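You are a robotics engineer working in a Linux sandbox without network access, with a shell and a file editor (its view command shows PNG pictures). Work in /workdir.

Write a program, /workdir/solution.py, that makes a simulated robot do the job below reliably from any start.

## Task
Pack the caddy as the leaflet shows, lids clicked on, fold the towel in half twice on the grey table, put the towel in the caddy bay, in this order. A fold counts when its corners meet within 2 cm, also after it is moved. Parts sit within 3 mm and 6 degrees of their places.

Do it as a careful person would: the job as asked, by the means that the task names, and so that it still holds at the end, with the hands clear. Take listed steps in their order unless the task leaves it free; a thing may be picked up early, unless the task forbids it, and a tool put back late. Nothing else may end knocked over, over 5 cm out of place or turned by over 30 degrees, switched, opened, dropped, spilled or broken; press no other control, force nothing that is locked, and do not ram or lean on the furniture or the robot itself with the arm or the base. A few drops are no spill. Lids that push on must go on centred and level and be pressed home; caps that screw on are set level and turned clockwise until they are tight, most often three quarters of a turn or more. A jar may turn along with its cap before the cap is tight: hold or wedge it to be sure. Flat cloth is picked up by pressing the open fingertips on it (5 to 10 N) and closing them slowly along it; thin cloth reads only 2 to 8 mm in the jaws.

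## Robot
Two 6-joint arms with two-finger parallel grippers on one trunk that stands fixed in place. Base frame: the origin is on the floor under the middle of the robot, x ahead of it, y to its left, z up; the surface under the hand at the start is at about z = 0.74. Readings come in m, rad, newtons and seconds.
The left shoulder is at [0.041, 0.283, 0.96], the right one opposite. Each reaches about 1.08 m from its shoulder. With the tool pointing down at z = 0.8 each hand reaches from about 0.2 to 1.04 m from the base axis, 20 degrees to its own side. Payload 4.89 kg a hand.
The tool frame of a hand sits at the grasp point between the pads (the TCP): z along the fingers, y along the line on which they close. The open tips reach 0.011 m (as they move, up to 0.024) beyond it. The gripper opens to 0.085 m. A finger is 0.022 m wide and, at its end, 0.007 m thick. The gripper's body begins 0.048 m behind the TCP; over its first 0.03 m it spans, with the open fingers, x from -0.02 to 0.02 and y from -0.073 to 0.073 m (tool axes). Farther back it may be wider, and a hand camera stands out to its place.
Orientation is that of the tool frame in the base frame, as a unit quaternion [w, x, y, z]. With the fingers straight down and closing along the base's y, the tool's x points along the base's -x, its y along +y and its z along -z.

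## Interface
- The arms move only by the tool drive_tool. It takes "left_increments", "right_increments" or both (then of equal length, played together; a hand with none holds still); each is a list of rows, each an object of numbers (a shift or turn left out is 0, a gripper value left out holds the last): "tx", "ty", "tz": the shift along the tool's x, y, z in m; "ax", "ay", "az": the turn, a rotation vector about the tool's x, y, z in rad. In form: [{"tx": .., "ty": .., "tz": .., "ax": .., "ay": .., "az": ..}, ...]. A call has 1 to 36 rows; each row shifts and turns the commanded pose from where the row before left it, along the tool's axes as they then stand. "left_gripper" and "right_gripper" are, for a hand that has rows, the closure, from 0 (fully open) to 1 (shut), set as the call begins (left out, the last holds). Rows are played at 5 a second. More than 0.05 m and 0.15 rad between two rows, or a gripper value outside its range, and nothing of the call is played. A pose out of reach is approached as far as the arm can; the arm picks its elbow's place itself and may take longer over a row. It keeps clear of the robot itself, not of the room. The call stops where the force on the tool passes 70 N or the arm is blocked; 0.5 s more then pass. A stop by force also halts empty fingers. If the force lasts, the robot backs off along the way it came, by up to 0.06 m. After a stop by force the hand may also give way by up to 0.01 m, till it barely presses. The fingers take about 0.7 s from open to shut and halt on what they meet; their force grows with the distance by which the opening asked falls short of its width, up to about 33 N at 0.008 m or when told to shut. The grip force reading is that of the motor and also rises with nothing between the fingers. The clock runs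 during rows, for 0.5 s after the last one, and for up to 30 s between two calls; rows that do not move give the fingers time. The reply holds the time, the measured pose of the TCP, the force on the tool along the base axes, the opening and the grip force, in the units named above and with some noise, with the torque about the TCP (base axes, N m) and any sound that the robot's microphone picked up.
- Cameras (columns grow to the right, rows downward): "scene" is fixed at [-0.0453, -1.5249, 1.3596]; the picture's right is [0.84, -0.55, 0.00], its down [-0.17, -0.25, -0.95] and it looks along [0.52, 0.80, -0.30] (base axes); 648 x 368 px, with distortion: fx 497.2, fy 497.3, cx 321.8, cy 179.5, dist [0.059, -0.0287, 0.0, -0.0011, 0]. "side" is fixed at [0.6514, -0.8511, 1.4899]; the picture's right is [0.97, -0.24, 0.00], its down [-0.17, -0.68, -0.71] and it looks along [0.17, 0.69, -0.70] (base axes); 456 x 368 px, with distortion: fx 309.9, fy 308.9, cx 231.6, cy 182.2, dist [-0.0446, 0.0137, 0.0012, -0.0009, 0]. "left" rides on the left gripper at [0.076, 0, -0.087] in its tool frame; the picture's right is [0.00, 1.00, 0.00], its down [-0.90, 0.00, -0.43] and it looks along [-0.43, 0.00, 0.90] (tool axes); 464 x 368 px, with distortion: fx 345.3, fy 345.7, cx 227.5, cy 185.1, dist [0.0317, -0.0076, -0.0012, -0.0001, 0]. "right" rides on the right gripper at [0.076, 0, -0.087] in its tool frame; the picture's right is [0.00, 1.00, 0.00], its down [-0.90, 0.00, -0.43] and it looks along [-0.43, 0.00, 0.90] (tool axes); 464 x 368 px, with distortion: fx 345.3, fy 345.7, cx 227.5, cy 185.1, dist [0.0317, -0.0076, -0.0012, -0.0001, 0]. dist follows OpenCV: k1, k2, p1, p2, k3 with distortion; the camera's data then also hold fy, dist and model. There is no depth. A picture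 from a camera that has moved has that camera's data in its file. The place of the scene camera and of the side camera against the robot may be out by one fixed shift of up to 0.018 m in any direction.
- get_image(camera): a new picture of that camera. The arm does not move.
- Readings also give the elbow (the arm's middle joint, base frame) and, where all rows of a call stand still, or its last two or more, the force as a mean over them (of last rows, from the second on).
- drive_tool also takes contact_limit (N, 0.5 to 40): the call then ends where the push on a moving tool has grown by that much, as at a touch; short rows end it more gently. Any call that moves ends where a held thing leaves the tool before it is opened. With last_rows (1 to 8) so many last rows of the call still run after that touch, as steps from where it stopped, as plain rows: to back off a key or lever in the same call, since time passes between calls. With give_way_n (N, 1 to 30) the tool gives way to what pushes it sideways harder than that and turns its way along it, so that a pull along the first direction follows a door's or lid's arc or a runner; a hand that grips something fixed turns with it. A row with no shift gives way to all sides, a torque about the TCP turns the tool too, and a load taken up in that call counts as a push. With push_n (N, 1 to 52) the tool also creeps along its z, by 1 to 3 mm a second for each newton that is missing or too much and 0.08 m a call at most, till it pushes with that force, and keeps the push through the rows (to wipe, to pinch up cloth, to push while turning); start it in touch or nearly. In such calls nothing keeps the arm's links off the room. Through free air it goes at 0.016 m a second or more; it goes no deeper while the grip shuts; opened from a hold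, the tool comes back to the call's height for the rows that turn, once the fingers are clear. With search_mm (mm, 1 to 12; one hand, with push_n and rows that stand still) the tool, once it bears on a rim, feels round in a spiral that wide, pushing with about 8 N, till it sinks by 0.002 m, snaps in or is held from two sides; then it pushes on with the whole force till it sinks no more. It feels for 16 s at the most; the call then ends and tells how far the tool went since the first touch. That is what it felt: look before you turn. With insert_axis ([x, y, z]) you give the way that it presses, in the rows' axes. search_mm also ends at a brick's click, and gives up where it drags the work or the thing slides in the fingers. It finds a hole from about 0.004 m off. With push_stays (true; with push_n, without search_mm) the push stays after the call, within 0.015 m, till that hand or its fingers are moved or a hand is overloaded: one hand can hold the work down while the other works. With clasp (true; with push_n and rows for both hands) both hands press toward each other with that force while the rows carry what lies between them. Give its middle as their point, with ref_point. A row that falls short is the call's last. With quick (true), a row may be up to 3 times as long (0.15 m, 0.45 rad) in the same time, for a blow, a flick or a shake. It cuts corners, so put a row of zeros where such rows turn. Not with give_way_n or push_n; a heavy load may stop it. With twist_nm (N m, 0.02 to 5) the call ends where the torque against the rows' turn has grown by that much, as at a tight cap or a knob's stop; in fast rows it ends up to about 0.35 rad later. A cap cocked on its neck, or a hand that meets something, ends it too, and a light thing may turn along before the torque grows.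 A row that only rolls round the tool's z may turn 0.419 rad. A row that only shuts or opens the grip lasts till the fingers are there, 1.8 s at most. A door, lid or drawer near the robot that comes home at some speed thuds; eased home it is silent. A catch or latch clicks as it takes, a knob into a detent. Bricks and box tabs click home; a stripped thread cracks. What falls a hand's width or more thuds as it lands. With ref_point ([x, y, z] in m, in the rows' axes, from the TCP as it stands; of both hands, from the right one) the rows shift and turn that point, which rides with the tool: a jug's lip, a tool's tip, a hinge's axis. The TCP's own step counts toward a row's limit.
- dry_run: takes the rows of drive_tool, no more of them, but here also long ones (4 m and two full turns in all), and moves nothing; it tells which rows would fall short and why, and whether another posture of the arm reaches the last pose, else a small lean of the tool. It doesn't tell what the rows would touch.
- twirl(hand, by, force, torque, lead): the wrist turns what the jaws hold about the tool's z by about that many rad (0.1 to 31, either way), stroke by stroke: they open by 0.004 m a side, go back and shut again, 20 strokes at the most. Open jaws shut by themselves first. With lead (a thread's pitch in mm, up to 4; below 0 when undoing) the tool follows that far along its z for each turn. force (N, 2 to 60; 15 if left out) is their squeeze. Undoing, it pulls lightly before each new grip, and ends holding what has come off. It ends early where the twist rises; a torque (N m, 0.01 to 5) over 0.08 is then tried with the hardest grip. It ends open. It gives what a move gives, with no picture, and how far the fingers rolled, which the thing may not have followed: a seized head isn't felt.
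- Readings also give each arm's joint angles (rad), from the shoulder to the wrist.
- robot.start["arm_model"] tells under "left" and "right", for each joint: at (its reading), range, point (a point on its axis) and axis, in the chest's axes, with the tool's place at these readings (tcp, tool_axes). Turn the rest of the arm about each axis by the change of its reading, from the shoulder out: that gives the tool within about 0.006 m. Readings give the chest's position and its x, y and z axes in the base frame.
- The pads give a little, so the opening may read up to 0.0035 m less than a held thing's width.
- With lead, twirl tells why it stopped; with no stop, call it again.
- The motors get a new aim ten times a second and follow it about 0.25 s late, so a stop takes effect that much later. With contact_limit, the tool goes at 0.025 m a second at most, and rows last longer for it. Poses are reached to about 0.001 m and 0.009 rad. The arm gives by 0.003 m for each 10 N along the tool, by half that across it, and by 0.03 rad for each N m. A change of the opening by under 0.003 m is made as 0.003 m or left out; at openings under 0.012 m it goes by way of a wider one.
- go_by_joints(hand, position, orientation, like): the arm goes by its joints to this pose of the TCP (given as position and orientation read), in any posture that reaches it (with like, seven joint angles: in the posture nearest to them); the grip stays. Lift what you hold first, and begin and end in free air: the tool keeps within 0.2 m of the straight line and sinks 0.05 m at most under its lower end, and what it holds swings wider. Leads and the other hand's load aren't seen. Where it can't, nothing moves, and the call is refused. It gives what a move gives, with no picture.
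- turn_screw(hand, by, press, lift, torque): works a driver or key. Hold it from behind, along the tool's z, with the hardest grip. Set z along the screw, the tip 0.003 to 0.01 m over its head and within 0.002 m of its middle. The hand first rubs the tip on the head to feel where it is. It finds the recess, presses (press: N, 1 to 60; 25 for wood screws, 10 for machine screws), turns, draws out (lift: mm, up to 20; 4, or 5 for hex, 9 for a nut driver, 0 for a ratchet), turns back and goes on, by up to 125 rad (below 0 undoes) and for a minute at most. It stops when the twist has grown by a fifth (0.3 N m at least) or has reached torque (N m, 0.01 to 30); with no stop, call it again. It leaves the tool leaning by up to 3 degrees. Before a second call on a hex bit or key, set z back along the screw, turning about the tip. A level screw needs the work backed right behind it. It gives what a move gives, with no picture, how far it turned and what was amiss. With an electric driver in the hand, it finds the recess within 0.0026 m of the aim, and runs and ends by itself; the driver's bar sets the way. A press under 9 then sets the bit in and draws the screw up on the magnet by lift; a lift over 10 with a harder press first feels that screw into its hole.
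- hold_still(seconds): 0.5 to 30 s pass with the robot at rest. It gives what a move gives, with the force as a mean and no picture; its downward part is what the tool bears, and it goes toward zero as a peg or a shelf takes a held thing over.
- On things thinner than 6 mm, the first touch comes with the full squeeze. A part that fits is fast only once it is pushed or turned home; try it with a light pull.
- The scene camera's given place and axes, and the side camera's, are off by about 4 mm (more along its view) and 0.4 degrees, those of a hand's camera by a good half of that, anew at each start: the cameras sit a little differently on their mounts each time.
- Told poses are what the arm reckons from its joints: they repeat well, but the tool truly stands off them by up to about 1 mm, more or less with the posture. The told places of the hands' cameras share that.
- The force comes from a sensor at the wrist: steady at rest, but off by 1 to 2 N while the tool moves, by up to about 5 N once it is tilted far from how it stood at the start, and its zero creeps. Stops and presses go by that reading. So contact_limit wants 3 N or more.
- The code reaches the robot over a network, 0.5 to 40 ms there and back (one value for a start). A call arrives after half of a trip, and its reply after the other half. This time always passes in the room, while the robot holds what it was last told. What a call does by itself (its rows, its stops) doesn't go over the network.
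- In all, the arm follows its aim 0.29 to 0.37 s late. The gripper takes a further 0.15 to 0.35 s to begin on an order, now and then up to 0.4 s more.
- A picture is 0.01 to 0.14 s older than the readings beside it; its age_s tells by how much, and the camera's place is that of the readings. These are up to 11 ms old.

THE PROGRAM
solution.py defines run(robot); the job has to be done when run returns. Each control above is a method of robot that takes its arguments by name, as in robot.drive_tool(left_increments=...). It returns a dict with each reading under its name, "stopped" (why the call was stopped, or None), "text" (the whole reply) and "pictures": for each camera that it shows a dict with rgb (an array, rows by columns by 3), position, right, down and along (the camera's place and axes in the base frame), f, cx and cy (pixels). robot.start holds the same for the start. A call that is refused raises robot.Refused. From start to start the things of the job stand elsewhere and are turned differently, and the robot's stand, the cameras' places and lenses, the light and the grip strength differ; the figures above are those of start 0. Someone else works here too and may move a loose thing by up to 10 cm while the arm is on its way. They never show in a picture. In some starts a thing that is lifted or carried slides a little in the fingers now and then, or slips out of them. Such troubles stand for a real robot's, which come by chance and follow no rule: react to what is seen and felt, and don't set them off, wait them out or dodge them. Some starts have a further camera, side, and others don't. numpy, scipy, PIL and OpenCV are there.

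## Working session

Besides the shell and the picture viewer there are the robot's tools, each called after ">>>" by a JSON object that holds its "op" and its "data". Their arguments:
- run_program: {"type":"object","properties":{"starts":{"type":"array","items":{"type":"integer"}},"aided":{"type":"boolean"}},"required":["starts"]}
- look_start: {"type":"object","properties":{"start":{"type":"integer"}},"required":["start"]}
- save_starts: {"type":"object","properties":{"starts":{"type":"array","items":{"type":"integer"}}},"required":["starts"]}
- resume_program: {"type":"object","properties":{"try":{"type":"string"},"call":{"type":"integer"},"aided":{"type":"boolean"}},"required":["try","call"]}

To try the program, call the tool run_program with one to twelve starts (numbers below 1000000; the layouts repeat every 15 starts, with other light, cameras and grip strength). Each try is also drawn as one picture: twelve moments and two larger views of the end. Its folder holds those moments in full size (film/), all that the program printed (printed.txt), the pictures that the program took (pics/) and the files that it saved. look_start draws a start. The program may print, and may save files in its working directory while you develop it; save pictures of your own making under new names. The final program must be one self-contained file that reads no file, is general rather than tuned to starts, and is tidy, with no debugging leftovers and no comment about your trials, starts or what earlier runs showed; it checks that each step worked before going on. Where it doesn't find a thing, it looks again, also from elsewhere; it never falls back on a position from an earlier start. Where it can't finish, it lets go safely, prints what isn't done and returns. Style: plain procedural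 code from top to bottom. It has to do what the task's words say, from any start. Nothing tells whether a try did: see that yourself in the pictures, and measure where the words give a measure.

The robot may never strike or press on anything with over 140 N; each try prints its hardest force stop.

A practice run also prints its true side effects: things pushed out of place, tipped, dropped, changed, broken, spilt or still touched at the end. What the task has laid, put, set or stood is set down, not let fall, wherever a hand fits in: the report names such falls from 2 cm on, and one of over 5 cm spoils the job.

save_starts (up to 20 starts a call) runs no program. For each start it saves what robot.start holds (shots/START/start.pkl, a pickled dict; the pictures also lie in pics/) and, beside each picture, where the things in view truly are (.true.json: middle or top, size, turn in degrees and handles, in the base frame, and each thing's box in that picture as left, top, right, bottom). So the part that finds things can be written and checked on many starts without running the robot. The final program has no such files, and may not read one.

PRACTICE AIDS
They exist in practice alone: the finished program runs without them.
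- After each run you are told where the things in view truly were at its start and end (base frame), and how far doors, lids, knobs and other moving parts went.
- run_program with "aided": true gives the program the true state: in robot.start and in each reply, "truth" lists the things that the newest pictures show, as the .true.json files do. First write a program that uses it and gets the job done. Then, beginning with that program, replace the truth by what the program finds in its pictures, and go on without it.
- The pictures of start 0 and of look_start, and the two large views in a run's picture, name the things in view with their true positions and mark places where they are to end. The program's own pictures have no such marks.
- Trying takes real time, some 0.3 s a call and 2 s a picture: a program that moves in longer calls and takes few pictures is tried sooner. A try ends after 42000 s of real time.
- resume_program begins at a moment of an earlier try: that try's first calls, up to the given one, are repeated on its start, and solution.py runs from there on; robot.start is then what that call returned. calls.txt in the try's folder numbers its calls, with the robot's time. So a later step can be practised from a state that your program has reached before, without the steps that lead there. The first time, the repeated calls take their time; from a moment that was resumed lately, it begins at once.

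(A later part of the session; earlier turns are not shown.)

>>> {"op": "run_program", "data": {"starts": [123,124,19,4,18,33,49,16,48,64,3,121], "aided": true}}

```text
start 123: the program ran to its end; ended at 371 s after 243 calls; force stops 0; side effects: none; picture: runs/045_start123/film.png
truly, at the start (base frame, m): training caddy middle [0.77, -0.474, 0.77], turned -87.0 degrees; caddy divider middle [0.965, -0.374, 0.782], turned -90.0 degrees; caddy divider middle [0.965, -0.41, 0.782], turned -90.0 degrees; caddy divider middle [0.965, -0.446, 0.782], turned -90.0 degrees; black stopwatch middle [0.973, -0.537, 0.75], turned 8.0 degrees; sports bottle middle [0.858, -0.23, 0.81], turned 112.0 degrees; sports bottle middle [1.034, 0.133, 0.81], turned 106.0 degrees; sports bottle middle [0.951, -0.067, 0.81], turned -102.0 degrees; sports bottle middle [0.956, -0.201, 0.81], turned -54.0 degrees; bottle lid middle [0.831, -0.035, 0.757], turned -54.0 degrees; bottle lid middle [0.725, -0.146, 0.757], turned -106.0 degrees; bottle lid middle [0.737, -0.227, 0.757], turned -169.0 degrees; bottle lid middle [0.691, -0.051, 0.757], turned -165.0 degrees; towel middle [0.816, 0.233, 0.756], its own corners [[0.888, 0.33, 0.744], [0.895, 0.172, 0.743], [0.808, 0.181, 0.785], [0.65, 0.316, 0.743]], 40% lying open; grey table top [0.945, -0.175, 0.74], turned -90.0 degrees; caddy bay top [0.735, -0.448, 0.744], turned -87.0 degrees
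truly, at the end (base frame, m): training caddy middle [0.77, -0.474, 0.77], turned -87.0 degrees; caddy divider middle [0.965, -0.374, 0.782], turned -90.0 degrees; caddy divider middle [0.965, -0.41, 0.782], turned -90.0 degrees; caddy divider middle [0.965, -0.446, 0.782], turned -90.0 degrees; black stopwatch middle [0.973, -0.537, 0.75], turned 8.0 degrees; sports bottle middle [0.858, -0.23, 0.81], turned 112.0 degrees; sports bottle middle [1.034, 0.133, 0.81], turned 106.0 degrees; sports bottle middle [1.024, -0.063, 0.81], turned -71.0 degrees; sports bottle middle [0.956, -0.201, 0.81], turned -54.0 degrees; bottle lid middle [0.987, -0.014, 0.757], turned -94.0 degrees; bottle lid middle [0.724, -0.145, 0.757], turned -152.0 degrees; bottle lid middle [0.737, -0.227, 0.757], turned -169.0 degrees; bottle lid middle [0.941, -0.005, 0.757], turned -147.0 degrees; towel middle [0.774, 0.024, 0.744], its own corners [[0.98, -0.099, 0.752], [0.99, 0.139, 0.747], [0.576, 0.168, 0.737], [0.573, -0.105, 0.734]], 95% lying open; grey table top [0.945, -0.175, 0.74], turned -90.0 degrees; caddy bay top [0.735, -0.448, 0.744], turned -87.0 degrees

start 124: the program ran to its end; ended at 291 s after 194 calls; force stops 0; side effects: none; picture: runs/045_start124/film.png
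truly, at the start (base frame, m): training caddy middle [0.77, -0.477, 0.77], turned -90.0 degrees; caddy divider middle [0.965, -0.424, 0.782], turned -90.0 degrees; caddy divider middle [0.965, -0.46, 0.782], turned -90.0 degrees; caddy divider middle [0.965, -0.496, 0.782], turned -90.0 degrees; black stopwatch middle [0.9, -0.753, 0.75], turned -17.0 degrees; sports bottle middle [0.914, -0.262, 0.81], turned -102.0 degrees; sports bottle middle [0.927, 0.035, 0.81], turned -37.0 degrees; sports bottle middle [1.006, -0.258, 0.81], turned 91.0 degrees; sports bottle middle [0.946, -0.065, 0.81], turned 97.0 degrees; bottle lid middle [0.69, -0.228, 0.757], turned 74.0 degrees; bottle lid middle [0.664, -0.039, 0.757], turned -147.0 degrees; bottle lid middle [0.849, -0.073, 0.757], turned -64.0 degrees; bottle lid middle [0.798, -0.201, 0.757], turned 117.0 degrees; towel middle [0.789, 0.163, 0.756], its own corners [[0.856, 0.258, 0.744], [0.876, 0.099, 0.743], [0.751, 0.114, 0.81], [0.619, 0.255, 0.743]], 42% lying open; grey table top [0.945, -0.225, 0.74], turned -90.0 degrees; caddy bay top [0.736, -0.449, 0.744], turned -90.0 degrees
truly, at the end (base frame, m): training caddy middle [0.77, -0.477, 0.77], turned -90.0 degrees; caddy divider middle [0.965, -0.424, 0.782], turned -90.0 degrees; caddy divider middle [0.965, -0.46, 0.782], turned -90.0 degrees; caddy divider middle [0.965, -0.496, 0.782], turned -90.0 degrees; black stopwatch middle [0.9, -0.753, 0.75], turned -17.0 degrees; sports bottle middle [0.914, -0.262, 0.81], turned -102.0 degrees; sports bottle middle [0.977, 0.03, 0.81], turned -37.0 degrees; sports bottle middle [1.006, -0.258, 0.81], turned 91.0 degrees; sports bottle middle [1.008, -0.057, 0.81], turned 115.0 degrees; bottle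 lid middle [0.683, -0.233, 0.757], turned 61.0 degrees; bottle lid middle [0.819, -0.044, 0.757], turned -131.0 degrees; bottle lid middle [0.957, -0.049, 0.757], turned -23.0 degrees; bottle lid middle [0.798, -0.201, 0.757], turned 117.0 degrees; towel middle [0.745, -0.449, 0.757], its own corners [[0.788, -0.554, 0.759], [0.793, -0.565, 0.753], [0.798, -0.557, 0.747], [0.787, -0.553, 0.768]], 26% lying open; grey table top [0.945, -0.225, 0.74], turned -90.0 degrees; caddy bay top [0.736, -0.449, 0.744], turned -90.0 degrees

start 19: the program ran to its end; ended at 371 s after 231 calls; force stops 1, the hardest at 99 N; side effects: none; picture: runs/045_start19/film.png
truly, at the start (base frame, m): training caddy middle [0.77, -0.477, 0.77], turned -90.0 degrees; caddy divider middle [0.965, -0.424, 0.782], turned -90.0 degrees; caddy divider middle [0.965, -0.46, 0.782], turned -90.0 degrees; caddy divider middle [0.965, -0.496, 0.782], turned -90.0 degrees; black stopwatch middle [0.901, -0.753, 0.75], turned -17.0 degrees; sports bottle middle [0.914, -0.261, 0.81], turned -102.0 degrees; sports bottle middle [0.927, 0.035, 0.81], turned -37.0 degrees; sports bottle middle [1.006, -0.257, 0.81], turned 91.0 degrees; sports bottle middle [0.946, -0.064, 0.81], turned 97.0 degrees; bottle lid middle [0.69, -0.228, 0.757], turned 74.0 degrees; bottle lid middle [0.664, -0.039, 0.757], turned -147.0 degrees; bottle lid middle [0.849, -0.073, 0.757], turned -64.0 degrees; bottle lid middle [0.798, -0.2, 0.757], turned 117.0 degrees; towel middle [0.789, 0.164, 0.756], its own corners [[0.856, 0.259, 0.744], [0.876, 0.1, 0.743], [0.751, 0.115, 0.81], [0.619, 0.256, 0.743]], 42% lying open; caddy bay top [0.736, -0.449, 0.744], turned -90.0 degrees
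truly, at the end (base frame, m): training caddy middle [0.77, -0.477, 0.77], turned -90.0 degrees; caddy divider middle [0.965, -0.424, 0.782], turned -90.0 degrees; caddy divider middle [0.965, -0.46, 0.782], turned -90.0 degrees; caddy divider middle [0.965, -0.496, 0.782], turned -90.0 degrees; black stopwatch middle [0.901, -0.753, 0.75], turned -17.0 degrees; sports bottle middle [0.914, -0.261, 0.81], turned -102.0 degrees; sports bottle middle [1.017, 0.028, 0.81], turned -20.0 degrees; sports bottle middle [1.006, -0.257, 0.81], turned 91.0 degrees; sports bottle middle [1.01, -0.045, 0.81], turned 96.0 degrees; bottle lid middle [0.69, -0.228, 0.757], turned 74.0 degrees; bottle lid middle [0.967, 0.039, 0.757], turned -139.0 degrees; bottle lid middle [0.975, -0.008, 0.757], turned -139.0 degrees; bottle lid middle [0.798, -0.2, 0.757], turned 117.0 degrees; towel middle [0.805, 0.02, 0.749], its own corners [[1.015, 0.105, 0.743], [0.98, -0.093, 0.757], [0.575, -0.031, 0.74], [0.658, -0.047, 0.743]], 58% lying open; grey table top [0.945, -0.225, 0.74], turned -90.0 degrees; caddy bay top [0.736, -0.449, 0.744], turned -90.0 degrees

start 4: the program ran to its end; ended at 307 s after 194 calls; force stops 0; side effects: none; picture: runs/045_start4/film.png
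truly, at the start (base frame, m): training caddy middle [0.77, -0.477, 0.77], turned -90.0 degrees; caddy divider middle [0.965, -0.424, 0.782], turned -90.0 degrees; caddy divider middle [0.965, -0.46, 0.782], turned -90.0 degrees; caddy divider middle [0.965, -0.496, 0.782], turned -90.0 degrees; black stopwatch middle [0.9, -0.753, 0.75], turned -17.0 degrees; sports bottle middle [0.914, -0.262, 0.81], turned -102.0 degrees; sports bottle middle [0.927, 0.035, 0.81], turned -37.0 degrees; sports bottle middle [1.006, -0.258, 0.81], turned 91.0 degrees; sports bottle middle [0.946, -0.065, 0.81], turned 97.0 degrees; bottle lid middle [0.69, -0.228, 0.757], turned 74.0 degrees; bottle lid middle [0.664, -0.039, 0.757], turned -147.0 degrees; bottle lid middle [0.849, -0.073, 0.757], turned -64.0 degrees; bottle lid middle [0.798, -0.201, 0.757], turned 117.0 degrees; towel middle [0.789, 0.163, 0.756], its own corners [[0.856, 0.258, 0.744], [0.876, 0.099, 0.743], [0.751, 0.114, 0.81], [0.619, 0.255, 0.743]], 42% lying open; grey table top [0.945, -0.225, 0.74], turned -90.0 degrees; caddy bay top [0.736, -0.449, 0.744], turned -90.0 degrees
truly, at the end (base frame, m): training caddy middle [0.77, -0.477, 0.77], turned -90.0 degrees; caddy divider middle [0.965, -0.424, 0.782], turned -90.0 degrees; caddy divider middle [0.965, -0.46, 0.782], turned -90.0 degrees; caddy divider middle [0.965, -0.496, 0.782], turned -90.0 degrees; black stopwatch middle [0.9, -0.753, 0.75], turned -17.0 degrees; sports bottle middle [0.914, -0.262, 0.81], turned -102.0 degrees; sports bottle middle [0.971, 0.032, 0.81], turned -33.0 degrees; sports bottle middle [1.006, -0.258, 0.81], turned 91.0 degrees; sports bottle middle [1.017, -0.053, 0.81], turned 104.0 degrees; bottle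 lid middle [0.685, -0.233, 0.757], turned 63.0 degrees; bottle lid middle [0.806, -0.048, 0.757], turned -148.0 degrees; bottle lid middle [0.963, -0.049, 0.757], turned -54.0 degrees; bottle lid middle [0.798, -0.201, 0.757], turned 117.0 degrees; towel middle [0.749, -0.449, 0.756], its own corners [[0.796, -0.558, 0.759], [0.8, -0.564, 0.753], [0.798, -0.557, 0.747], [0.797, -0.551, 0.769]], 26% lying open; grey table top [0.945, -0.225, 0.74], turned -90.0 degrees; caddy bay top [0.736, -0.449, 0.744], turned -90.0 degrees

start 18: the program ran to its end; ended at 309 s after 200 calls; force stops 0; side effects: none; picture: runs/045_start18/film.png
truly, at the start (base frame, m): training caddy middle [0.77, -0.474, 0.77], turned -87.0 degrees; caddy divider middle [0.965, -0.374, 0.782], turned -90.0 degrees; caddy divider middle [0.965, -0.41, 0.782], turned -90.0 degrees; caddy divider middle [0.965, -0.446, 0.782], turned -90.0 degrees; black stopwatch middle [0.973, -0.536, 0.75], turned 9.0 degrees; sports bottle middle [0.858, -0.229, 0.81], turned 112.0 degrees; sports bottle middle [1.034, 0.133, 0.81], turned 106.0 degrees; sports bottle middle [0.951, -0.066, 0.81], turned -102.0 degrees; sports bottle middle [0.956, -0.201, 0.81], turned -54.0 degrees; bottle lid middle [0.831, -0.035, 0.757], turned -54.0 degrees; bottle lid middle [0.725, -0.146, 0.757], turned -106.0 degrees; bottle lid middle [0.737, -0.227, 0.757], turned -169.0 degrees; bottle lid middle [0.691, -0.051, 0.757], turned -165.0 degrees; towel middle [0.816, 0.234, 0.756], its own corners [[0.887, 0.331, 0.744], [0.895, 0.172, 0.743], [0.808, 0.181, 0.785], [0.65, 0.316, 0.743]], 40% lying open; grey table top [0.945, -0.175, 0.74], turned -90.0 degrees; caddy bay top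 [0.735, -0.448, 0.744], turned -87.0 degrees
truly, at the end (base frame, m): training caddy middle [0.77, -0.474, 0.77], turned -87.0 degrees; caddy divider middle [0.965, -0.374, 0.782], turned -90.0 degrees; caddy divider middle [0.965, -0.41, 0.782], turned -90.0 degrees; caddy divider middle [0.965, -0.446, 0.782], turned -90.0 degrees; black stopwatch middle [0.973, -0.536, 0.75], turned 9.0 degrees; sports bottle middle [0.858, -0.229, 0.81], turned 112.0 degrees; sports bottle middle [1.038, 0.133, 0.81], turned 106.0 degrees; sports bottle middle [1.02, -0.06, 0.81], turned -90.0 degrees; sports bottle middle [0.956, -0.201, 0.81], turned -54.0 degrees; bottle lid middle [0.962, -0.032, 0.757], turned -45.0 degrees; bottle lid middle [0.735, -0.234, 0.757], turned -92.0 degrees; bottle lid middle [0.747, -0.285, 0.757], turned -169.0 degrees; bottle lid middle [0.815, -0.061, 0.757], turned -169.0 degrees; towel middle [0.747, -0.445, 0.758], its own corners [[0.796, -0.557, 0.757], [0.8, -0.548, 0.753], [0.795, -0.551, 0.747], [0.79, -0.552, 0.767]], 25% lying open; grey table top [0.945, -0.175, 0.74], turned -90.0 degrees; caddy bay top [0.735, -0.448, 0.744], turned -87.0 degrees

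start 33: the program ran to its end; ended at 293 s after 191 calls; force stops 0; side effects: none; picture: runs/045_start33/film.png
truly, at the start (base frame, m): training caddy middle [0.77, -0.474, 0.77], turned -87.0 degrees; caddy divider middle [0.965, -0.374, 0.782], turned -90.0 degrees; caddy divider middle [0.965, -0.41, 0.782], turned -90.0 degrees; caddy divider middle [0.965, -0.446, 0.782], turned -90.0 degrees; black stopwatch middle [0.973, -0.536, 0.75], turned 9.0 degrees; sports bottle middle [0.858, -0.229, 0.81], turned 112.0 degrees; sports bottle middle [1.034, 0.133, 0.81], turned 106.0 degrees; sports bottle middle [0.951, -0.066, 0.81], turned -102.0 degrees; sports bottle middle [0.956, -0.201, 0.81], turned -54.0 degrees; bottle lid middle [0.831, -0.035, 0.757], turned -54.0 degrees; bottle lid middle [0.725, -0.146, 0.757], turned -106.0 degrees; bottle lid middle [0.737, -0.227, 0.757], turned -169.0 degrees; bottle lid middle [0.691, -0.051, 0.757], turned -165.0 degrees; towel middle [0.816, 0.234, 0.756], its own corners [[0.887, 0.331, 0.744], [0.895, 0.172, 0.743], [0.808, 0.181, 0.785], [0.65, 0.316, 0.743]], 40% lying open; grey table top [0.945, -0.175, 0.74], turned -90.0 degrees; caddy bay top [0.735, -0.448, 0.744], turned -87.0 degrees
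truly, at the end (base frame, m): training caddy middle [0.77, -0.474, 0.77], turned -87.0 degrees; caddy divider middle [0.965, -0.374, 0.782], turned -90.0 degrees; caddy divider middle [0.965, -0.41, 0.782], turned -90.0 degrees; caddy divider middle [0.965, -0.446, 0.782], turned -90.0 degrees; black stopwatch middle [0.973, -0.536, 0.75], turned 9.0 degrees; sports bottle middle [0.858, -0.229, 0.81], turned 112.0 degrees; sports bottle middle [1.035, 0.133, 0.81], turned 106.0 degrees; sports bottle middle [1.004, -0.062, 0.81], turned -98.0 degrees; sports bottle middle [0.956, -0.201, 0.81], turned -54.0 degrees; bottle lid middle [0.955, -0.021, 0.757], turned -66.0 degrees; bottle lid middle [0.73, -0.24, 0.757], turned -83.0 degrees; bottle lid middle [0.751, -0.285, 0.757], turned -162.0 degrees; bottle lid middle [0.797, 0.077, 0.757], turned 169.0 degrees; towel middle [0.743, -0.447, 0.758], its own corners [[0.797, -0.559, 0.759], [0.791, -0.549, 0.753], [0.79, -0.552, 0.747], [0.796, -0.554, 0.765]], 26% lying open; grey table top [0.945, -0.175, 0.74], turned -90.0 degrees; caddy bay top [0.735, -0.448, 0.744], turned -87.0 degrees

start 49: the program ran to its end; ended at 292 s after 190 calls; force stops 0; side effects: none; picture: runs/045_start49/film.png
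truly, at the start (base frame, m): training caddy middle [0.77, -0.477, 0.77], turned -90.0 degrees; caddy divider middle [0.965, -0.424, 0.782], turned -90.0 degrees; caddy divider middle [0.965, -0.46, 0.782], turned -90.0 degrees; caddy divider middle [0.965, -0.496, 0.782], turned -90.0 degrees; black stopwatch middle [0.901, -0.753, 0.75], turned -17.0 degrees; sports bottle middle [0.914, -0.261, 0.81], turned -102.0 degrees; sports bottle middle [0.927, 0.035, 0.81], turned -37.0 degrees; sports bottle middle [1.006, -0.257, 0.81], turned 91.0 degrees; sports bottle middle [0.946, -0.064, 0.81], turned 97.0 degrees; bottle lid middle [0.69, -0.228, 0.757], turned 74.0 degrees; bottle lid middle [0.664, -0.039, 0.757], turned -147.0 degrees; bottle lid middle [0.849, -0.073, 0.757], turned -64.0 degrees; bottle lid middle [0.798, -0.2, 0.757], turned 117.0 degrees; towel middle [0.789, 0.164, 0.756], its own corners [[0.856, 0.259, 0.744], [0.876, 0.1, 0.743], [0.751, 0.115, 0.81], [0.619, 0.256, 0.743]], 42% lying open; caddy bay top [0.736, -0.449, 0.744], turned -90.0 degrees
truly, at the end (base frame, m): training caddy middle [0.77, -0.477, 0.77], turned -90.0 degrees; caddy divider middle [0.965, -0.424, 0.782], turned -90.0 degrees; caddy divider middle [0.965, -0.46, 0.782], turned -90.0 degrees; caddy divider middle [0.965, -0.496, 0.782], turned -90.0 degrees; black stopwatch middle [0.901, -0.753, 0.75], turned -17.0 degrees; sports bottle middle [0.914, -0.261, 0.81], turned -102.0 degrees; sports bottle middle [0.975, 0.032, 0.81], turned -34.0 degrees; sports bottle middle [1.006, -0.257, 0.81], turned 91.0 degrees; sports bottle middle [1.008, -0.053, 0.81], turned 109.0 degrees; bottle lid middle [0.687, -0.23, 0.757], turned 69.0 degrees; bottle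 lid middle [0.814, -0.016, 0.757], turned -93.0 degrees; bottle lid middle [0.956, -0.048, 0.757], turned -45.0 degrees; bottle lid middle [0.798, -0.201, 0.757], turned 117.0 degrees; towel middle [0.748, -0.451, 0.757], its own corners [[0.797, -0.565, 0.76], [0.796, -0.558, 0.754], [0.799, -0.556, 0.747], [0.792, -0.557, 0.767]], 26% lying open; grey table top [0.945, -0.225, 0.74], turned -90.0 degrees; caddy bay top [0.736, -0.449, 0.744], turned -90.0 degrees

start 16: the program ran to its end; ended at 374 s after 229 calls; force stops 1, the hardest at 78 N; side effects: none; picture: runs/045_start16/film.png
truly, at the start (base frame, m): training caddy middle [0.761, -0.446, 0.77], turned -94.0 degrees; caddy divider middle [0.965, -0.374, 0.782], turned -90.0 degrees; caddy divider middle [0.965, -0.41, 0.782], turned -90.0 degrees; caddy divider middle [0.965, -0.446, 0.782], turned -90.0 degrees; black stopwatch middle [0.991, -0.564, 0.75], turned 61.0 degrees; sports bottle middle [1.068, 0.045, 0.81], turned -91.0 degrees; sports bottle middle [1.016, -0.297, 0.81], turned 11.0 degrees; sports bottle middle [0.755, 0.022, 0.81], turned 39.0 degrees; sports bottle middle [0.969, -0.03, 0.81], turned -19.0 degrees; bottle lid middle [0.688, -0.177, 0.757], turned 40.0 degrees; bottle lid middle [0.868, -0.135, 0.757], turned -15.0 degrees; bottle lid middle [0.775, -0.079, 0.757], turned 149.0 degrees; bottle lid middle [0.83, -0.22, 0.757], turned -128.0 degrees; towel middle [0.798, 0.245, 0.756], its own corners [[0.873, 0.335, 0.746], [0.881, 0.179, 0.743], [0.746, 0.131, 0.762], [0.642, 0.351, 0.743]], 42% lying open; grey table top [0.945, -0.175, 0.74], turned -90.0 degrees; caddy bay top [0.73, -0.416, 0.744], turned -94.0 degrees
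truly, at the end (base frame, m): training caddy middle [0.761, -0.446, 0.77], turned -94.0 degrees; caddy divider middle [0.965, -0.374, 0.782], turned -90.0 degrees; caddy divider middle [0.965, -0.41, 0.782], turned -90.0 degrees; caddy divider middle [0.965, -0.446, 0.782], turned -90.0 degrees; black stopwatch middle [0.991, -0.564, 0.75], turned 61.0 degrees; sports bottle middle [1.068, 0.045, 0.81], turned -91.0 degrees; sports bottle middle [1.016, -0.297, 0.81], turned 11.0 degrees; sports bottle middle [0.912, 0.94, 0.031], turned -162.0 degrees; sports bottle middle [0.987, -0.027, 0.81], turned -9.0 degrees; bottle lid middle [0.686, -0.166, 0.757], turned 38.0 degrees; bottle lid middle [0.874, -0.141, 0.757], turned -16.0 degrees; bottle lid middle [0.936, -0.022, 0.757], turned 137.0 degrees; bottle lid middle [0.83, -0.22, 0.757], turned -128.0 degrees; towel middle [0.77, 0.024, 0.743], its own corners [[0.578, -0.112, 0.719], [0.578, 0.164, 0.722], [0.981, 0.145, 0.75], [0.979, -0.096, 0.75]], 94% lying open; grey table top [0.945, -0.175, 0.74], turned -90.0 degrees; caddy bay top [0.73, -0.416, 0.744], turned -94.0 degrees

start 48: the program ran to its end; ended at 307 s after 201 calls; force stops 0; side effects: none; picture: runs/045_start48/film.png
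truly, at the start (base frame, m): training caddy middle [0.77, -0.474, 0.77], turned -87.0 degrees; caddy divider middle [0.965, -0.374, 0.782], turned -90.0 degrees; caddy divider middle [0.965, -0.41, 0.782], turned -90.0 degrees; caddy divider middle [0.965, -0.446, 0.782], turned -90.0 degrees; black stopwatch middle [0.973, -0.536, 0.75], turned 9.0 degrees; sports bottle middle [0.858, -0.229, 0.81], turned 112.0 degrees; sports bottle middle [1.034, 0.133, 0.81], turned 106.0 degrees; sports bottle middle [0.951, -0.066, 0.81], turned -102.0 degrees; sports bottle middle [0.956, -0.201, 0.81], turned -54.0 degrees; bottle lid middle [0.831, -0.035, 0.757], turned -54.0 degrees; bottle lid middle [0.725, -0.146, 0.757], turned -106.0 degrees; bottle lid middle [0.737, -0.227, 0.757], turned -169.0 degrees; bottle lid middle [0.691, -0.051, 0.757], turned -165.0 degrees; towel middle [0.816, 0.234, 0.756], its own corners [[0.887, 0.331, 0.744], [0.895, 0.172, 0.743], [0.808, 0.181, 0.785], [0.65, 0.316, 0.743]], 40% lying open; grey table top [0.945, -0.175, 0.74], turned -90.0 degrees; caddy bay top [0.735, -0.448, 0.744], turned -87.0 degrees
truly, at the end (base frame, m): training caddy middle [0.77, -0.474, 0.77], turned -87.0 degrees; caddy divider middle [0.965, -0.374, 0.782], turned -90.0 degrees; caddy divider middle [0.965, -0.41, 0.782], turned -90.0 degrees; caddy divider middle [0.965, -0.446, 0.782], turned -90.0 degrees; black stopwatch middle [0.973, -0.536, 0.75], turned 9.0 degrees; sports bottle middle [0.858, -0.229, 0.81], turned 112.0 degrees; sports bottle middle [1.036, 0.133, 0.81], turned 106.0 degrees; sports bottle middle [1.018, -0.055, 0.81], turned -84.0 degrees; sports bottle middle [0.956, -0.201, 0.81], turned -54.0 degrees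; bottle lid middle [0.952, 0.004, 0.757], turned -87.0 degrees; bottle lid middle [0.74, -0.238, 0.757], turned -117.0 degrees; bottle lid middle [0.747, -0.285, 0.757], turned -169.0 degrees; bottle lid middle [0.815, -0.057, 0.757], turned -154.0 degrees; towel middle [0.749, -0.438, 0.758], its own corners [[0.797, -0.546, 0.757], [0.801, -0.543, 0.753], [0.805, -0.546, 0.747], [0.802, -0.54, 0.763]], 25% lying open; grey table top [0.945, -0.175, 0.74], turned -90.0 degrees; caddy bay top [0.735, -0.448, 0.744], turned -87.0 degrees

start 64: the program ran to its end; ended at 313 s after 201 calls; force stops 0; side effects: none; picture: runs/045_start64/film.png
truly, at the start (base frame, m): training caddy middle [0.77, -0.477, 0.77], turned -90.0 degrees; caddy divider middle [0.965, -0.424, 0.782], turned -90.0 degrees; caddy divider middle [0.965, -0.46, 0.782], turned -90.0 degrees; caddy divider middle [0.965, -0.496, 0.782], turned -90.0 degrees; black stopwatch middle [0.901, -0.753, 0.75], turned -17.0 degrees; sports bottle middle [0.914, -0.261, 0.81], turned -102.0 degrees; sports bottle middle [0.927, 0.035, 0.81], turned -37.0 degrees; sports bottle middle [1.006, -0.257, 0.81], turned 91.0 degrees; sports bottle middle [0.946, -0.064, 0.81], turned 97.0 degrees; bottle lid middle [0.69, -0.228, 0.757], turned 74.0 degrees; bottle lid middle [0.664, -0.039, 0.757], turned -147.0 degrees; bottle lid middle [0.849, -0.073, 0.757], turned -64.0 degrees; bottle lid middle [0.798, -0.2, 0.757], turned 117.0 degrees; towel middle [0.789, 0.164, 0.756], its own corners [[0.856, 0.259, 0.744], [0.876, 0.1, 0.743], [0.751, 0.115, 0.81], [0.619, 0.256, 0.743]], 42% lying open; caddy bay top [0.736, -0.449, 0.744], turned -90.0 degrees
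truly, at the end (base frame, m): training caddy middle [0.77, -0.477, 0.77], turned -90.0 degrees; caddy divider middle [0.965, -0.424, 0.782], turned -90.0 degrees; caddy divider middle [0.965, -0.46, 0.782], turned -90.0 degrees; caddy divider middle [0.965, -0.496, 0.782], turned -90.0 degrees; black stopwatch middle [0.901, -0.753, 0.75], turned -17.0 degrees; sports bottle middle [0.914, -0.261, 0.81], turned -102.0 degrees; sports bottle middle [0.973, 0.034, 0.81], turned -35.0 degrees; sports bottle middle [1.006, -0.257, 0.81], turned 91.0 degrees; sports bottle middle [1.005, -0.058, 0.81], turned 106.0 degrees; bottle lid middle [0.687, -0.24, 0.757], turned 62.0 degrees; bottle lid middle [0.881, -0.027, 0.757], turned -138.0 degrees; bottle lid middle [0.92, -0.055, 0.757], turned -58.0 degrees; bottle lid middle [0.799, -0.247, 0.757], turned 134.0 degrees; towel middle [0.748, -0.45, 0.758], its own corners [[0.797, -0.563, 0.759], [0.796, -0.552, 0.753], [0.799, -0.553, 0.747], [0.792, -0.563, 0.766]], 26% lying open; grey table top [0.945, -0.225, 0.74], turned -90.0 degrees; caddy bay top [0.736, -0.449, 0.744], turned -90.0 degrees

start 3: the program ran to its end; ended at 371 s after 229 calls; force stops 0; side effects: tc towel is still touched; picture: runs/045_start3/film.png
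truly, at the start (base frame, m): training caddy middle [0.77, -0.474, 0.77], turned -87.0 degrees; caddy divider middle [0.965, -0.374, 0.782], turned -90.0 degrees; caddy divider middle [0.965, -0.41, 0.782], turned -90.0 degrees; caddy divider middle [0.965, -0.446, 0.782], turned -90.0 degrees; black stopwatch middle [0.973, -0.537, 0.75], turned 8.0 degrees; sports bottle middle [0.858, -0.23, 0.81], turned 112.0 degrees; sports bottle middle [1.034, 0.133, 0.81], turned 106.0 degrees; sports bottle middle [0.951, -0.067, 0.81], turned -102.0 degrees; sports bottle middle [0.956, -0.201, 0.81], turned -54.0 degrees; bottle lid middle [0.831, -0.035, 0.757], turned -54.0 degrees; bottle lid middle [0.725, -0.146, 0.757], turned -106.0 degrees; bottle lid middle [0.737, -0.227, 0.757], turned -169.0 degrees; bottle lid middle [0.691, -0.051, 0.757], turned -165.0 degrees; towel middle [0.816, 0.233, 0.756], its own corners [[0.888, 0.33, 0.744], [0.895, 0.172, 0.743], [0.808, 0.181, 0.785], [0.65, 0.316, 0.743]], 40% lying open; grey table top [0.945, -0.175, 0.74], turned -90.0 degrees; caddy bay top [0.735, -0.448, 0.744], turned -87.0 degrees
truly, at the end (base frame, m): training caddy middle [0.77, -0.474, 0.77], turned -87.0 degrees; caddy divider middle [0.965, -0.374, 0.782], turned -90.0 degrees; caddy divider middle [0.965, -0.41, 0.782], turned -90.0 degrees; caddy divider middle [0.965, -0.446, 0.782], turned -90.0 degrees; black stopwatch middle [0.973, -0.537, 0.75], turned 8.0 degrees; sports bottle middle [0.858, -0.23, 0.81], turned 112.0 degrees; sports bottle middle [1.035, 0.133, 0.81], turned 106.0 degrees; sports bottle middle [1.003, -0.063, 0.81], turned -88.0 degrees; sports bottle middle [0.956, -0.201, 0.81], turned -54.0 degrees; bottle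 lid middle [0.954, -0.015, 0.757], turned -62.0 degrees; bottle lid middle [0.745, -0.1, 0.757], turned -124.0 degrees; bottle lid middle [0.737, -0.227, 0.757], turned -169.0 degrees; bottle lid middle [0.835, -0.024, 0.757], turned 158.0 degrees; towel middle [0.8, 0.123, 0.753], its own corners [[0.68, 0.227, 0.743], [0.818, 0.309, 0.768], [0.661, -0.002, 0.745], [0.841, -0.09, 0.762]], 50% lying open; grey table top [0.945, -0.175, 0.74], turned -90.0 degrees; caddy bay top [0.735, -0.448, 0.744], turned -87.0 degrees

start 121: the program ran to its end; ended at 371 s after 223 calls; force stops 0; side effects: none; picture: runs/045_start121/film.png
truly, at the start (base frame, m): training caddy middle [0.761, -0.446, 0.77], turned -94.0 degrees; caddy divider middle [0.965, -0.374, 0.782], turned -90.0 degrees; caddy divider middle [0.965, -0.41, 0.782], turned -90.0 degrees; caddy divider middle [0.965, -0.446, 0.782], turned -90.0 degrees; black stopwatch middle [0.991, -0.564, 0.75], turned 61.0 degrees; sports bottle middle [1.068, 0.045, 0.81], turned -91.0 degrees; sports bottle middle [1.016, -0.297, 0.81], turned 11.0 degrees; sports bottle middle [0.755, 0.022, 0.81], turned 39.0 degrees; sports bottle middle [0.969, -0.03, 0.81], turned -19.0 degrees; bottle lid middle [0.688, -0.177, 0.757], turned 40.0 degrees; bottle lid middle [0.868, -0.135, 0.757], turned -15.0 degrees; bottle lid middle [0.775, -0.079, 0.757], turned 149.0 degrees; bottle lid middle [0.83, -0.22, 0.757], turned -128.0 degrees; towel middle [0.798, 0.245, 0.756], its own corners [[0.873, 0.335, 0.746], [0.881, 0.179, 0.743], [0.746, 0.131, 0.762], [0.642, 0.351, 0.743]], 42% lying open; grey table top [0.945, -0.175, 0.74], turned -90.0 degrees; caddy bay top [0.73, -0.416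, 0.744], turned -94.0 degrees
truly, at the end (base frame, m): training caddy middle [0.761, -0.446, 0.77], turned -94.0 degrees; caddy divider middle [0.965, -0.374, 0.782], turned -90.0 degrees; caddy divider middle [0.965, -0.41, 0.782], turned -90.0 degrees; caddy divider middle [0.965, -0.446, 0.782], turned -90.0 degrees; black stopwatch middle [0.991, -0.564, 0.75], turned 61.0 degrees; sports bottle middle [1.068, 0.045, 0.81], turned -91.0 degrees; sports bottle middle [1.016, -0.297, 0.81], turned 11.0 degrees; sports bottle middle [0.23, -0.024, 0.073], turned 104.0 degrees; sports bottle middle [0.986, -0.025, 0.81], turned -6.0 degrees; bottle lid middle [0.688, -0.177, 0.757], turned 40.0 degrees; bottle lid middle [0.873, -0.143, 0.757], turned -16.0 degrees; bottle lid middle [0.936, 0.027, 0.757], turned 125.0 degrees; bottle lid middle [0.83, -0.22, 0.757], turned -128.0 degrees; towel middle [0.781, 0.005, 0.746], its own corners [[0.589, -0.145, 0.742], [0.572, 0.13, 0.731], [0.95, 0.142, 0.765], [0.993, -0.105, 0.759]], 91% lying open; grey table top [0.945, -0.175, 0.74], turned -90.0 degrees; caddy bay top [0.73, -0.416, 0.744], turned -94.0 degrees
```

```bash
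cd /workdir; for s in 123 124 19 4 18 33 49 16 48 64 3 121; do echo "== $s"; grep -E 'variant|PEEK (fold1|creased|pitched|fold2|edging|edged|end|pressing|pressed)|Trying|STOW|BAYPRESS|EDGEPRESS|SEEN|CAP' runs/045_start$s/log.txt | cut -c1-200 | sed -e 's/ open .* top/ top/' -e 's/ tips \[\]//'; done
```

```text
== 123
[  24.5 c19] PACKED variant 0 0
[ 163.4 c110] PEEK fold1 [[579, 154, 2], [584, -118, 14], [586, -120, 0], [583, 152, -7]] d [272, 274, 10, 14, 271, 272] top 41
[ 231.2 c154] PEEK fold2 [[590, -112, 17], [583, -113, 13], [584, -115, -1], [596, -116, 31]] d [8, 19, 16, 14, 22, 34] top 52
[ 231.2 c154] Trying again: the towel isn't folded in half
[ 371.4 c243] CAP reached
== 124
[  24.6 c19] PACKED variant 0 1
[ 160.6 c110] PEEK fold1 [[581, 155, 4], [579, -114, 11], [584, -119, -4], [581, 152, -8]] d [269, 274, 12, 17, 267, 271] top 32
[ 226.3 c154] PEEK fold2 [[580, -106, 14], [576, -112, 11], [583, -117, -8], [583, -109, 29]] d [8, 25, 16, 21, 20, 38] top 42
[ 259.7 c170] PEEK end [[787, -554, 19], [792, -564, 14], [797, -557, 7], [787, -552, 31]] d [12, 16, 12, 11, 21, 26] top 45
[ 259.7 c171] SEEN [ 0.7945 -0.5627]
[ 265.9 c173] BAYPRESS 0.0080 25 tips z 0.0089 [-1.2 -0.9  3. ]
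[ 265.9 c174] PEEK pressing [[786, -554, 15], [792, -563, 5], [797, -557, 5], [786, -553, 20]] d [15, 15, 5, 8, 19, 19] top 45
[ 270.3 c178] PEEK pressed [[787, -554, 19], [793, -565, 13], [797, -557, 7], [787, -552, 29]] d [14, 16, 10, 11, 21, 25] top 45
[ 270.3 c179] SEEN [ 0.7946 -0.5617]
[ 276.4 c181] BAYPRESS 0.0040 25 tips z 0.0093 [-0.1  0.5  2.9]
[ 276.4 c182] PEEK pressing [[787, -554, 19], [793, -564, 5], [797, -557, 5], [787, -552, 29]] d [18, 17, 10, 8, 27, 26] top 45
[ 280.8 c186] PEEK pressed [[787, -554, 19], [793, -565, 13], [798, -557, 7], [787, -552, 29]] d [14, 17, 10, 11, 21, 25] top 45
[ 280.8 c187] SEEN [ 0.7947 -0.5622]
[ 286.5 c189] BAYPRESS 0.0120 35 tips z 0.0098 [ 0.9 -0.9  4.3]
[ 286.5 c190] PEEK pressing [[787, -554, 10], [793, -565, 6], [798, -557, 5], [786, -552, 14]] d [13, 12, 5, 9, 17, 16] top 44
[ 291.0 c194] PEEK pressed [[788, -554, 19], [793, -565, 13], [798, -557, 7], [787, -553, 28]] d [13, 16, 9, 11, 20, 24] top 44
== 19
[  24.9 c19] PACKED variant 0 1
[ 116.5 c76] Trying again: the towel slipped or caught: stopped in row 17 (right hand): the force on the tool passed its limit at 99 N (the readings are from after the stop); the commanded pose is now
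[ 361.1 c224] Trying again: the towel doesn't lie open
[ 370.3 c231] CAP reached
== 4
[  25.7 c19] PACKED variant 0 0
[ 170.5 c110] PEEK fold1 [[579, 152, 5], [579, -117, 10], [585, -121, -4], [584, 150, -8]] d [269, 273, 14, 16, 268, 271] top 26
[ 239.5 c154] PEEK fold2 [[580, -106, 14], [577, -114, 10], [584, -118, -7], [587, -114, 30]] d [9, 25, 19, 19, 22, 37] top 43
[ 274.4 c170] PEEK end [[795, -558, 19], [799, -563, 14], [799, -558, 7], [796, -548, 34]] d [8, 13, 18, 9, 25, 29] top 40
[ 274.4 c171] SEEN [ 0.7986 -0.5623]
[ 280.8 c173] BAYPRESS 0.0120 15 tips z 0.0125 [-1.9  1.   8.8]
[ 280.8 c174] PEEK pressing [[795, -558, 8], [799, -563, 6], [799, -558, 5], [798, -551, 14]] d [7, 5, 10, 5, 14, 11] top 39
[ 285.2 c178] PEEK pressed [[796, -558, 19], [800, -563, 13], [799, -558, 7], [797, -550, 31]] d [9, 12, 14, 8, 22, 25] top 40
[ 285.2 c179] SEEN [ 0.7984 -0.5632]
[ 291.3 c181] BAYPRESS 0.0070 30 tips z 0.0098 [-0.4 -1.2  4.4]
[ 291.3 c182] PEEK pressing [[796, -558, 9], [799, -563, 5], [799, -558, 5], [797, -550, 20]] d [7, 5, 14, 5, 20, 17] top 40
[ 296.0 c186] PEEK pressed [[796, -558, 19], [800, -563, 13], [799, -557, 7], [797, -551, 29]] d [9, 12, 12, 9, 20, 23] top 40
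[ 296.0 c187] SEEN [ 0.7988 -0.5632]
[ 302.1 c189] BAYPRESS 0.0030 30 tips z 0.0094 [ 0.1 -0.5  1.7]
[ 302.1 c190] PEEK pressing [[796, -558, 15], [800, -562, 5], [799, -557, 6], [796, -551, 32]] d [11, 10, 18, 5, 29, 27] top 40
[ 306.8 c194] PEEK pressed [[796, -558, 19], [800, -564, 13], [798, -557, 7], [797, -551, 29]] d [9, 12, 12, 9, 21, 23] top 40
== 18
[  24.3 c19] PACKED variant 1 0
[ 175.8 c120] PEEK fold1 [[576, 158, 12], [583, -115, 11], [584, -110, -8], [585, 162, -3]] d [273, 269, 18, 20, 277, 272] top 28
[ 230.2 c153] PEEK fold2 [[574, -102, 11], [584, -117, 10], [584, -112, -8], [586, -112, 32]] d [18, 24, 26, 19, 23, 40] top 46
[ 238.0 c155] EDGEPRESS [ 0.573  -0.1141] [ 0.5754 -0.1054  0.7368] [-3.2 -0.4  4.3]
[ 238.0 c156] PEEK edging [[581, -100, -14], [585, -116, -8], [592, -110, -17], [585, -112, -1]] d [18, 15, 18, 13, 8, 18] top 40
[ 243.7 c160] PEEK edged [[564, -110, -2], [573, -117, 2], [580, -112, -14], [564, -111, 14]] d [12, 20, 16, 18, 16, 32] top 41
[ 277.6 c176] PEEK end [[796, -557, 18], [801, -549, 13], [796, -552, 7], [790, -551, 30]] d [11, 12, 15, 8, 20, 24] top 49
[ 277.6 c177] SEEN [ 0.8005 -0.5554]
[ 283.9 c179] BAYPRESS 0.0120 15 tips z 0.0113 [0.  1.6 5.4]
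[ 283.9 c180] PEEK pressing [[795, -555, 5], [800, -548, 7], [796, -552, 5], [789, -551, 10]] d [9, 3, 9, 6, 12, 9] top 45
[ 288.2 c184] PEEK pressed [[795, -556, 18], [800, -549, 14], [796, -552, 7], [790, -551, 27]] d [9, 12, 11, 9, 17, 21] top 48
[ 288.2 c185] SEEN [ 0.8    -0.5551]
[ 294.1 c187] BAYPRESS 0.0070 30 tips z 0.0106 [0.9 1.8 4.9]
[ 294.1 c188] PEEK pressing [[795, -556, 5], [800, -548, 6], [795, -552, 5], [789, -552, 18]] d [9, 4, 15, 6, 17, 14] top 47
[ 298.3 c192] PEEK pressed [[797, -558, 17], [800, -549, 13], [796, -551, 7], [790, -552, 27]] d [10, 12, 14, 7, 17, 21] top 48
[ 298.3 c193] SEEN [ 0.8002 -0.5552]
[ 304.2 c195] BAYPRESS 0.0030 30 tips z 0.0093 [1.1 1.4 1.8]
[ 304.2 c196] PEEK pressing [[796, -556, 5], [800, -548, 7], [796, -551, 5], [791, -552, 24]] d [9, 5, 20, 5, 20, 20] top 47
[ 308.7 c200] PEEK pressed [[796, -557, 17], [800, -548, 13], [795, -551, 7], [790, -552, 27]] d [11, 12, 13, 8, 18, 21] top 48
== 33
[  24.8 c19] PACKED variant 1 1
[ 165.2 c111] PEEK fold1 [[579, 154, 1], [580, -117, 10], [584, -116, -8], [586, 155, -9]] d [271, 270, 12, 18, 273, 271] top 31
[ 214.7 c144] PEEK fold2 [[572, -108, 14], [578, -115, 8], [583, -114, -9], [586, -117, 30]] d [11, 26, 23, 18, 23, 39] top 53
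[ 222.5 c146] EDGEPRESS [ 0.574  -0.1204] [ 0.5756 -0.1127  0.7371] [-3.7  1.2  4. ]
[ 222.5 c147] PEEK edging [[581, -106, -17], [585, -114, -14], [592, -113, -17], [585, -117, -1]] d [9, 13, 20, 8, 13, 18] top 49
[ 228.2 c151] PEEK edged [[560, -113, -2], [570, -115, -4], [580, -115, -16], [566, -120, 15]] d [10, 24, 19, 16, 20, 34] top 49
[ 261.9 c167] PEEK end [[796, -559, 20], [791, -549, 13], [790, -552, 7], [794, -549, 31]] d [13, 16, 15, 7, 18, 25] top 45
[ 261.9 c168] SEEN [ 0.7992 -0.5576]
[ 267.9 c170] BAYPRESS 0.0080 25 tips z 0.0103 [0.  1.1 4.3]
[ 267.9 c171] PEEK pressing [[795, -558, 5], [791, -549, 7], [790, -552, 5], [795, -550, 12]] d [10, 8, 11, 4, 6, 9] top 42
[ 272.2 c175] PEEK pressed [[796, -559, 20], [791, -549, 13], [790, -552, 7], [795, -551, 27]] d [13, 16, 11, 7, 15, 21] top 44
[ 272.2 c176] SEEN [ 0.7999 -0.5569]
[ 278.3 c178] BAYPRESS 0.0040 25 tips z 0.0087 [1.2 0.6 1.4]
[ 278.3 c179] PEEK pressing [[795, -558, 5], [791, -549, 9], [790, -552, 6], [795, -550, 18]] d [11, 8, 15, 4, 10, 13] top 43
[ 282.7 c183] PEEK pressed [[797, -559, 20], [791, -549, 13], [790, -552, 7], [796, -552, 25]] d [14, 16, 9, 7, 13, 19] top 44
[ 282.7 c184] SEEN [ 0.7999 -0.5578]
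[ 288.6 c186] BAYPRESS 0.0120 35 tips z 0.0126 [-0.9  1.6  8.2]
[ 288.6 c187] PEEK pressing [[796, -558, 5], [791, -549, 7], [790, -552, 5], [796, -552, 8]] d [10, 8, 7, 4, 6, 7] top 39
[ 292.9 c191] PEEK pressed [[797, -559, 19], [791, -549, 13], [790, -552, 7], [796, -554, 25]] d [13, 16, 8, 7, 14, 19] top 42
== 49
[  26.0 c19] PACKED variant 1 0
[ 165.3 c110] PEEK fold1 [[579, 153, 3], [579, -115, 13], [584, -118, -4], [584, 153, -7]] d [268, 271, 11, 18, 269, 271] top 13
[ 213.7 c143] PEEK fold2 [[576, -103, 13], [579, -116, 11], [584, -118, -4], [588, -113, 28]] d [13, 24, 22, 16, 19, 33] top 41
[ 221.8 c145] EDGEPRESS [ 0.5761 -0.116 ] [ 0.5768 -0.1079  0.7394] [-4.5 -0.2  3. ]
[ 221.8 c146] PEEK edging [[583, -102, -13], [585, -116, -10], [592, -117, -14], [586, -113, 2]] d [14, 18, 19, 8, 12, 18] top 40
[ 227.5 c150] PEEK edged [[565, -109, 3], [570, -116, 3], [579, -118, -10], [569, -114, 19]] d [9, 21, 17, 16, 16, 31] top 40
[ 261.2 c166] PEEK end [[795, -562, 19], [796, -559, 13], [799, -557, 7], [793, -554, 30]] d [7, 14, 14, 7, 18, 24] top 42
[ 261.2 c167] SEEN [ 0.7988 -0.5601]
[ 267.4 c169] BAYPRESS 0.0120 15 tips z 0.0134 [-2.1  1.  10.3]
[ 267.4 c170] PEEK pressing [[796, -561, 7], [796, -558, 6], [799, -557, 5], [794, -554, 10]] d [3, 5, 8, 3, 6, 8] top 39
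[ 271.7 c174] PEEK pressed [[796, -563, 20], [796, -559, 14], [799, -557, 7], [793, -556, 28]] d [7, 15, 11, 8, 15, 22] top 41
[ 271.7 c175] SEEN [ 0.7985 -0.562 ]
[ 277.5 c177] BAYPRESS 0.0070 30 tips z 0.0108 [0.  0.2 4.5]
[ 277.5 c178] PEEK pressing [[796, -562, 6], [796, -558, 6], [799, -557, 5], [794, -556, 12]] d [4, 6, 9, 3, 7, 9] top 39
[ 281.8 c182] PEEK pressed [[796, -564, 20], [796, -559, 14], [799, -557, 7], [793, -556, 27]] d [8, 15, 11, 8, 14, 21] top 40
[ 281.8 c183] SEEN [ 0.7989 -0.5621]
[ 287.6 c185] BAYPRESS 0.0030 30 tips z 0.0096 [ 0.8 -0.4  2.2]
[ 287.6 c186] PEEK pressing [[796, -563, 5], [795, -558, 7], [799, -557, 5], [793, -557, 22]] d [5, 7, 18, 5, 15, 18] top 40
[ 292.0 c190] PEEK pressed [[797, -565, 20], [796, -558, 14], [799, -556, 7], [792, -557, 27]] d [9, 16, 12, 8, 14, 21] top 40
== 16
[  24.8 c19] PACKED variant 1 1
[  71.8 c53] Trying again: the towel isn't in the fingers
[ 194.6 c118] Trying again: the towel slipped or caught: stopped in row 20 (left hand): the force on the tool passed its limit at 78 N (the readings are from after the stop); the commanded pose is now
[ 373.9 c229] CAP reached
== 48
[  25.2 c19] PACKED variant 2 0
[ 165.3 c110] PEEK fold1 [[578, 154, 8], [581, -118, 4], [584, -120, -4], [581, 152, -6]] d [272, 274, 14, 9, 270, 272] top 16
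[ 182.5 c121] PEEK pitched [[600, 151, 24], [580, -116, 3], [584, -118, -5], [599, 150, 27]] d [269, 271, 3, 9, 268, 270] top 28 tips [[599, 147, 12]]
[ 195.3 c128] PEEK creased [[578, 156, 9], [579, -115, 3], [584, -116, -7], [573, 154, -3]] d [271, 273, 13, 11, 269, 270] top 15
[ 244.5 c161] PEEK fold2 [[580, -102, 12], [580, -114, 4], [584, -116, -5], [583, -115, 23]] d [14, 22, 17, 10, 19, 28] top 42
[ 275.4 c177] PEEK end [[796, -546, 18], [802, -544, 13], [805, -546, 7], [802, -539, 28]] d [8, 14, 14, 7, 16, 22] top 46
[ 275.4 c178] SEEN [ 0.805  -0.5446]
[ 281.7 c180] BAYPRESS 0.0120 15 tips z 0.0129 [-1.5  0.7 12. ]
[ 281.7 c181] PEEK pressing [[796, -546, 8], [802, -544, 6], [805, -546, 5], [801, -539, 9]] d [7, 9, 9, 4, 6, 9] top 40
[ 286.0 c185] PEEK pressed [[796, -546, 18], [801, -543, 13], [805, -546, 7], [803, -541, 25]] d [8, 14, 11, 8, 12, 19] top 44
[ 286.0 c186] SEEN [ 0.8061 -0.5438]
[ 292.1 c188] BAYPRESS 0.0070 30 tips z 0.0100 [0.2 1.2 3.6]
[ 292.1 c189] PEEK pressing [[796, -545, 10], [801, -543, 7], [805, -546, 5], [801, -538, 11]] d [6, 10, 9, 5, 6, 11] top 41
[ 296.3 c193] PEEK pressed [[797, -546, 17], [801, -543, 13], [805, -546, 7], [802, -540, 23]] d [6, 13, 10, 8, 10, 17] top 44
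[ 296.3 c194] SEEN [ 0.8052 -0.5451]
[ 302.3 c196] BAYPRESS 0.0030 30 tips z 0.0086 [-1.   0.5  3.3]
[ 302.3 c197] PEEK pressing [[796, -546, 13], [801, -543, 7], [805, -546, 5], [800, -540, 18]] d [8, 12, 9, 5, 11, 15] top 44
[ 306.8 c201] PEEK pressed [[797, -546, 17], [801, -543, 13], [805, -546, 7], [802, -540, 23]] d [6, 13, 10, 8, 10, 17] top 44
== 64
[  25.2 c19] PACKED variant 2 1
[ 166.9 c110] PEEK fold1 [[580, 153, 3], [578, -114, 10], [585, -119, -9], [584, 152, -8]] d [267, 272, 12, 21, 267, 271] top 14
[ 184.5 c121] PEEK pitched [[599, 153, 25], [578, -114, 11], [584, -119, -8], [598, 151, 26]] d [268, 274, 2, 21, 266, 272] top 28 tips [[598, 148, 12]]
[ 197.2 c128] PEEK creased [[579, 156, 7], [578, -114, 10], [584, -119, -9], [580, 155, -1]] d [270, 276, 8, 21, 269, 274] top 14
[ 247.2 c161] PEEK fold2 [[574, -108, 12], [578, -114, 9], [584, -119, -8], [581, -116, 21]] d [8, 25, 14, 19, 13, 29] top 41
[ 282.0 c177] PEEK end [[797, -560, 20], [796, -553, 14], [799, -554, 7], [792, -558, 29]] d [9, 14, 10, 8, 16, 23] top 44
[ 282.0 c178] SEEN [ 0.7972 -0.5609]
[ 288.0 c180] BAYPRESS 0.0080 25 tips z 0.0107 [0.2 0.2 6. ]
[ 288.0 c181] PEEK pressing [[796, -559, 5], [796, -553, 7], [799, -554, 5], [792, -559, 7]] d [6, 6, 4, 4, 7, 9] top 39
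[ 292.2 c185] PEEK pressed [[797, -562, 20], [796, -552, 13], [799, -553, 7], [793, -562, 27]] d [12, 16, 8, 7, 17, 23] top 41
[ 292.2 c186] SEEN [ 0.7982 -0.5629]
[ 298.1 c188] BAYPRESS 0.0040 25 tips z 0.0073 [ 0.4  0.3 -0.8]
[ 298.1 c189] PEEK pressing [[796, -559, 8], [795, -551, 10], [799, -553, 6], [792, -559, 16]] d [8, 7, 9, 6, 10, 14] top 41
[ 302.5 c193] PEEK pressed [[797, -562, 20], [796, -552, 13], [799, -553, 7], [791, -561, 27]] d [12, 16, 9, 7, 17, 23] top 41
[ 302.5 c194] SEEN [ 0.7978 -0.5634]
[ 308.3 c196] BAYPRESS 0.0120 35 tips z 0.0109 [ 0.2 -0.1  6.3]
[ 308.3 c197] PEEK pressing [[797, -560, 5], [796, -552, 7], [799, -553, 5], [792, -561, 6]] d [8, 7, 5, 4, 10, 11] top 39
[ 312.7 c201] PEEK pressed [[797, -563, 19], [796, -552, 13], [799, -553, 7], [792, -563, 26]] d [13, 16, 9, 7, 17, 23] top 40
== 3
[  25.9 c19] PACKED variant 2 0
[ 193.7 c125] PEEK fold1 [[578, 155, 6], [602, -119, 9], [584, -110, -6], [584, 162, -7]] d [275, 265, 16, 25, 282, 272] top 46
[ 193.7 c125] Trying again: the towel's corners don't meet
[ 370.7 c229] CAP reached
== 121
[  27.2 c19] PACKED variant 2 1
[  76.3 c52] Trying again: the towel isn't in the fingers
[ 371.2 c223] CAP reached
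```

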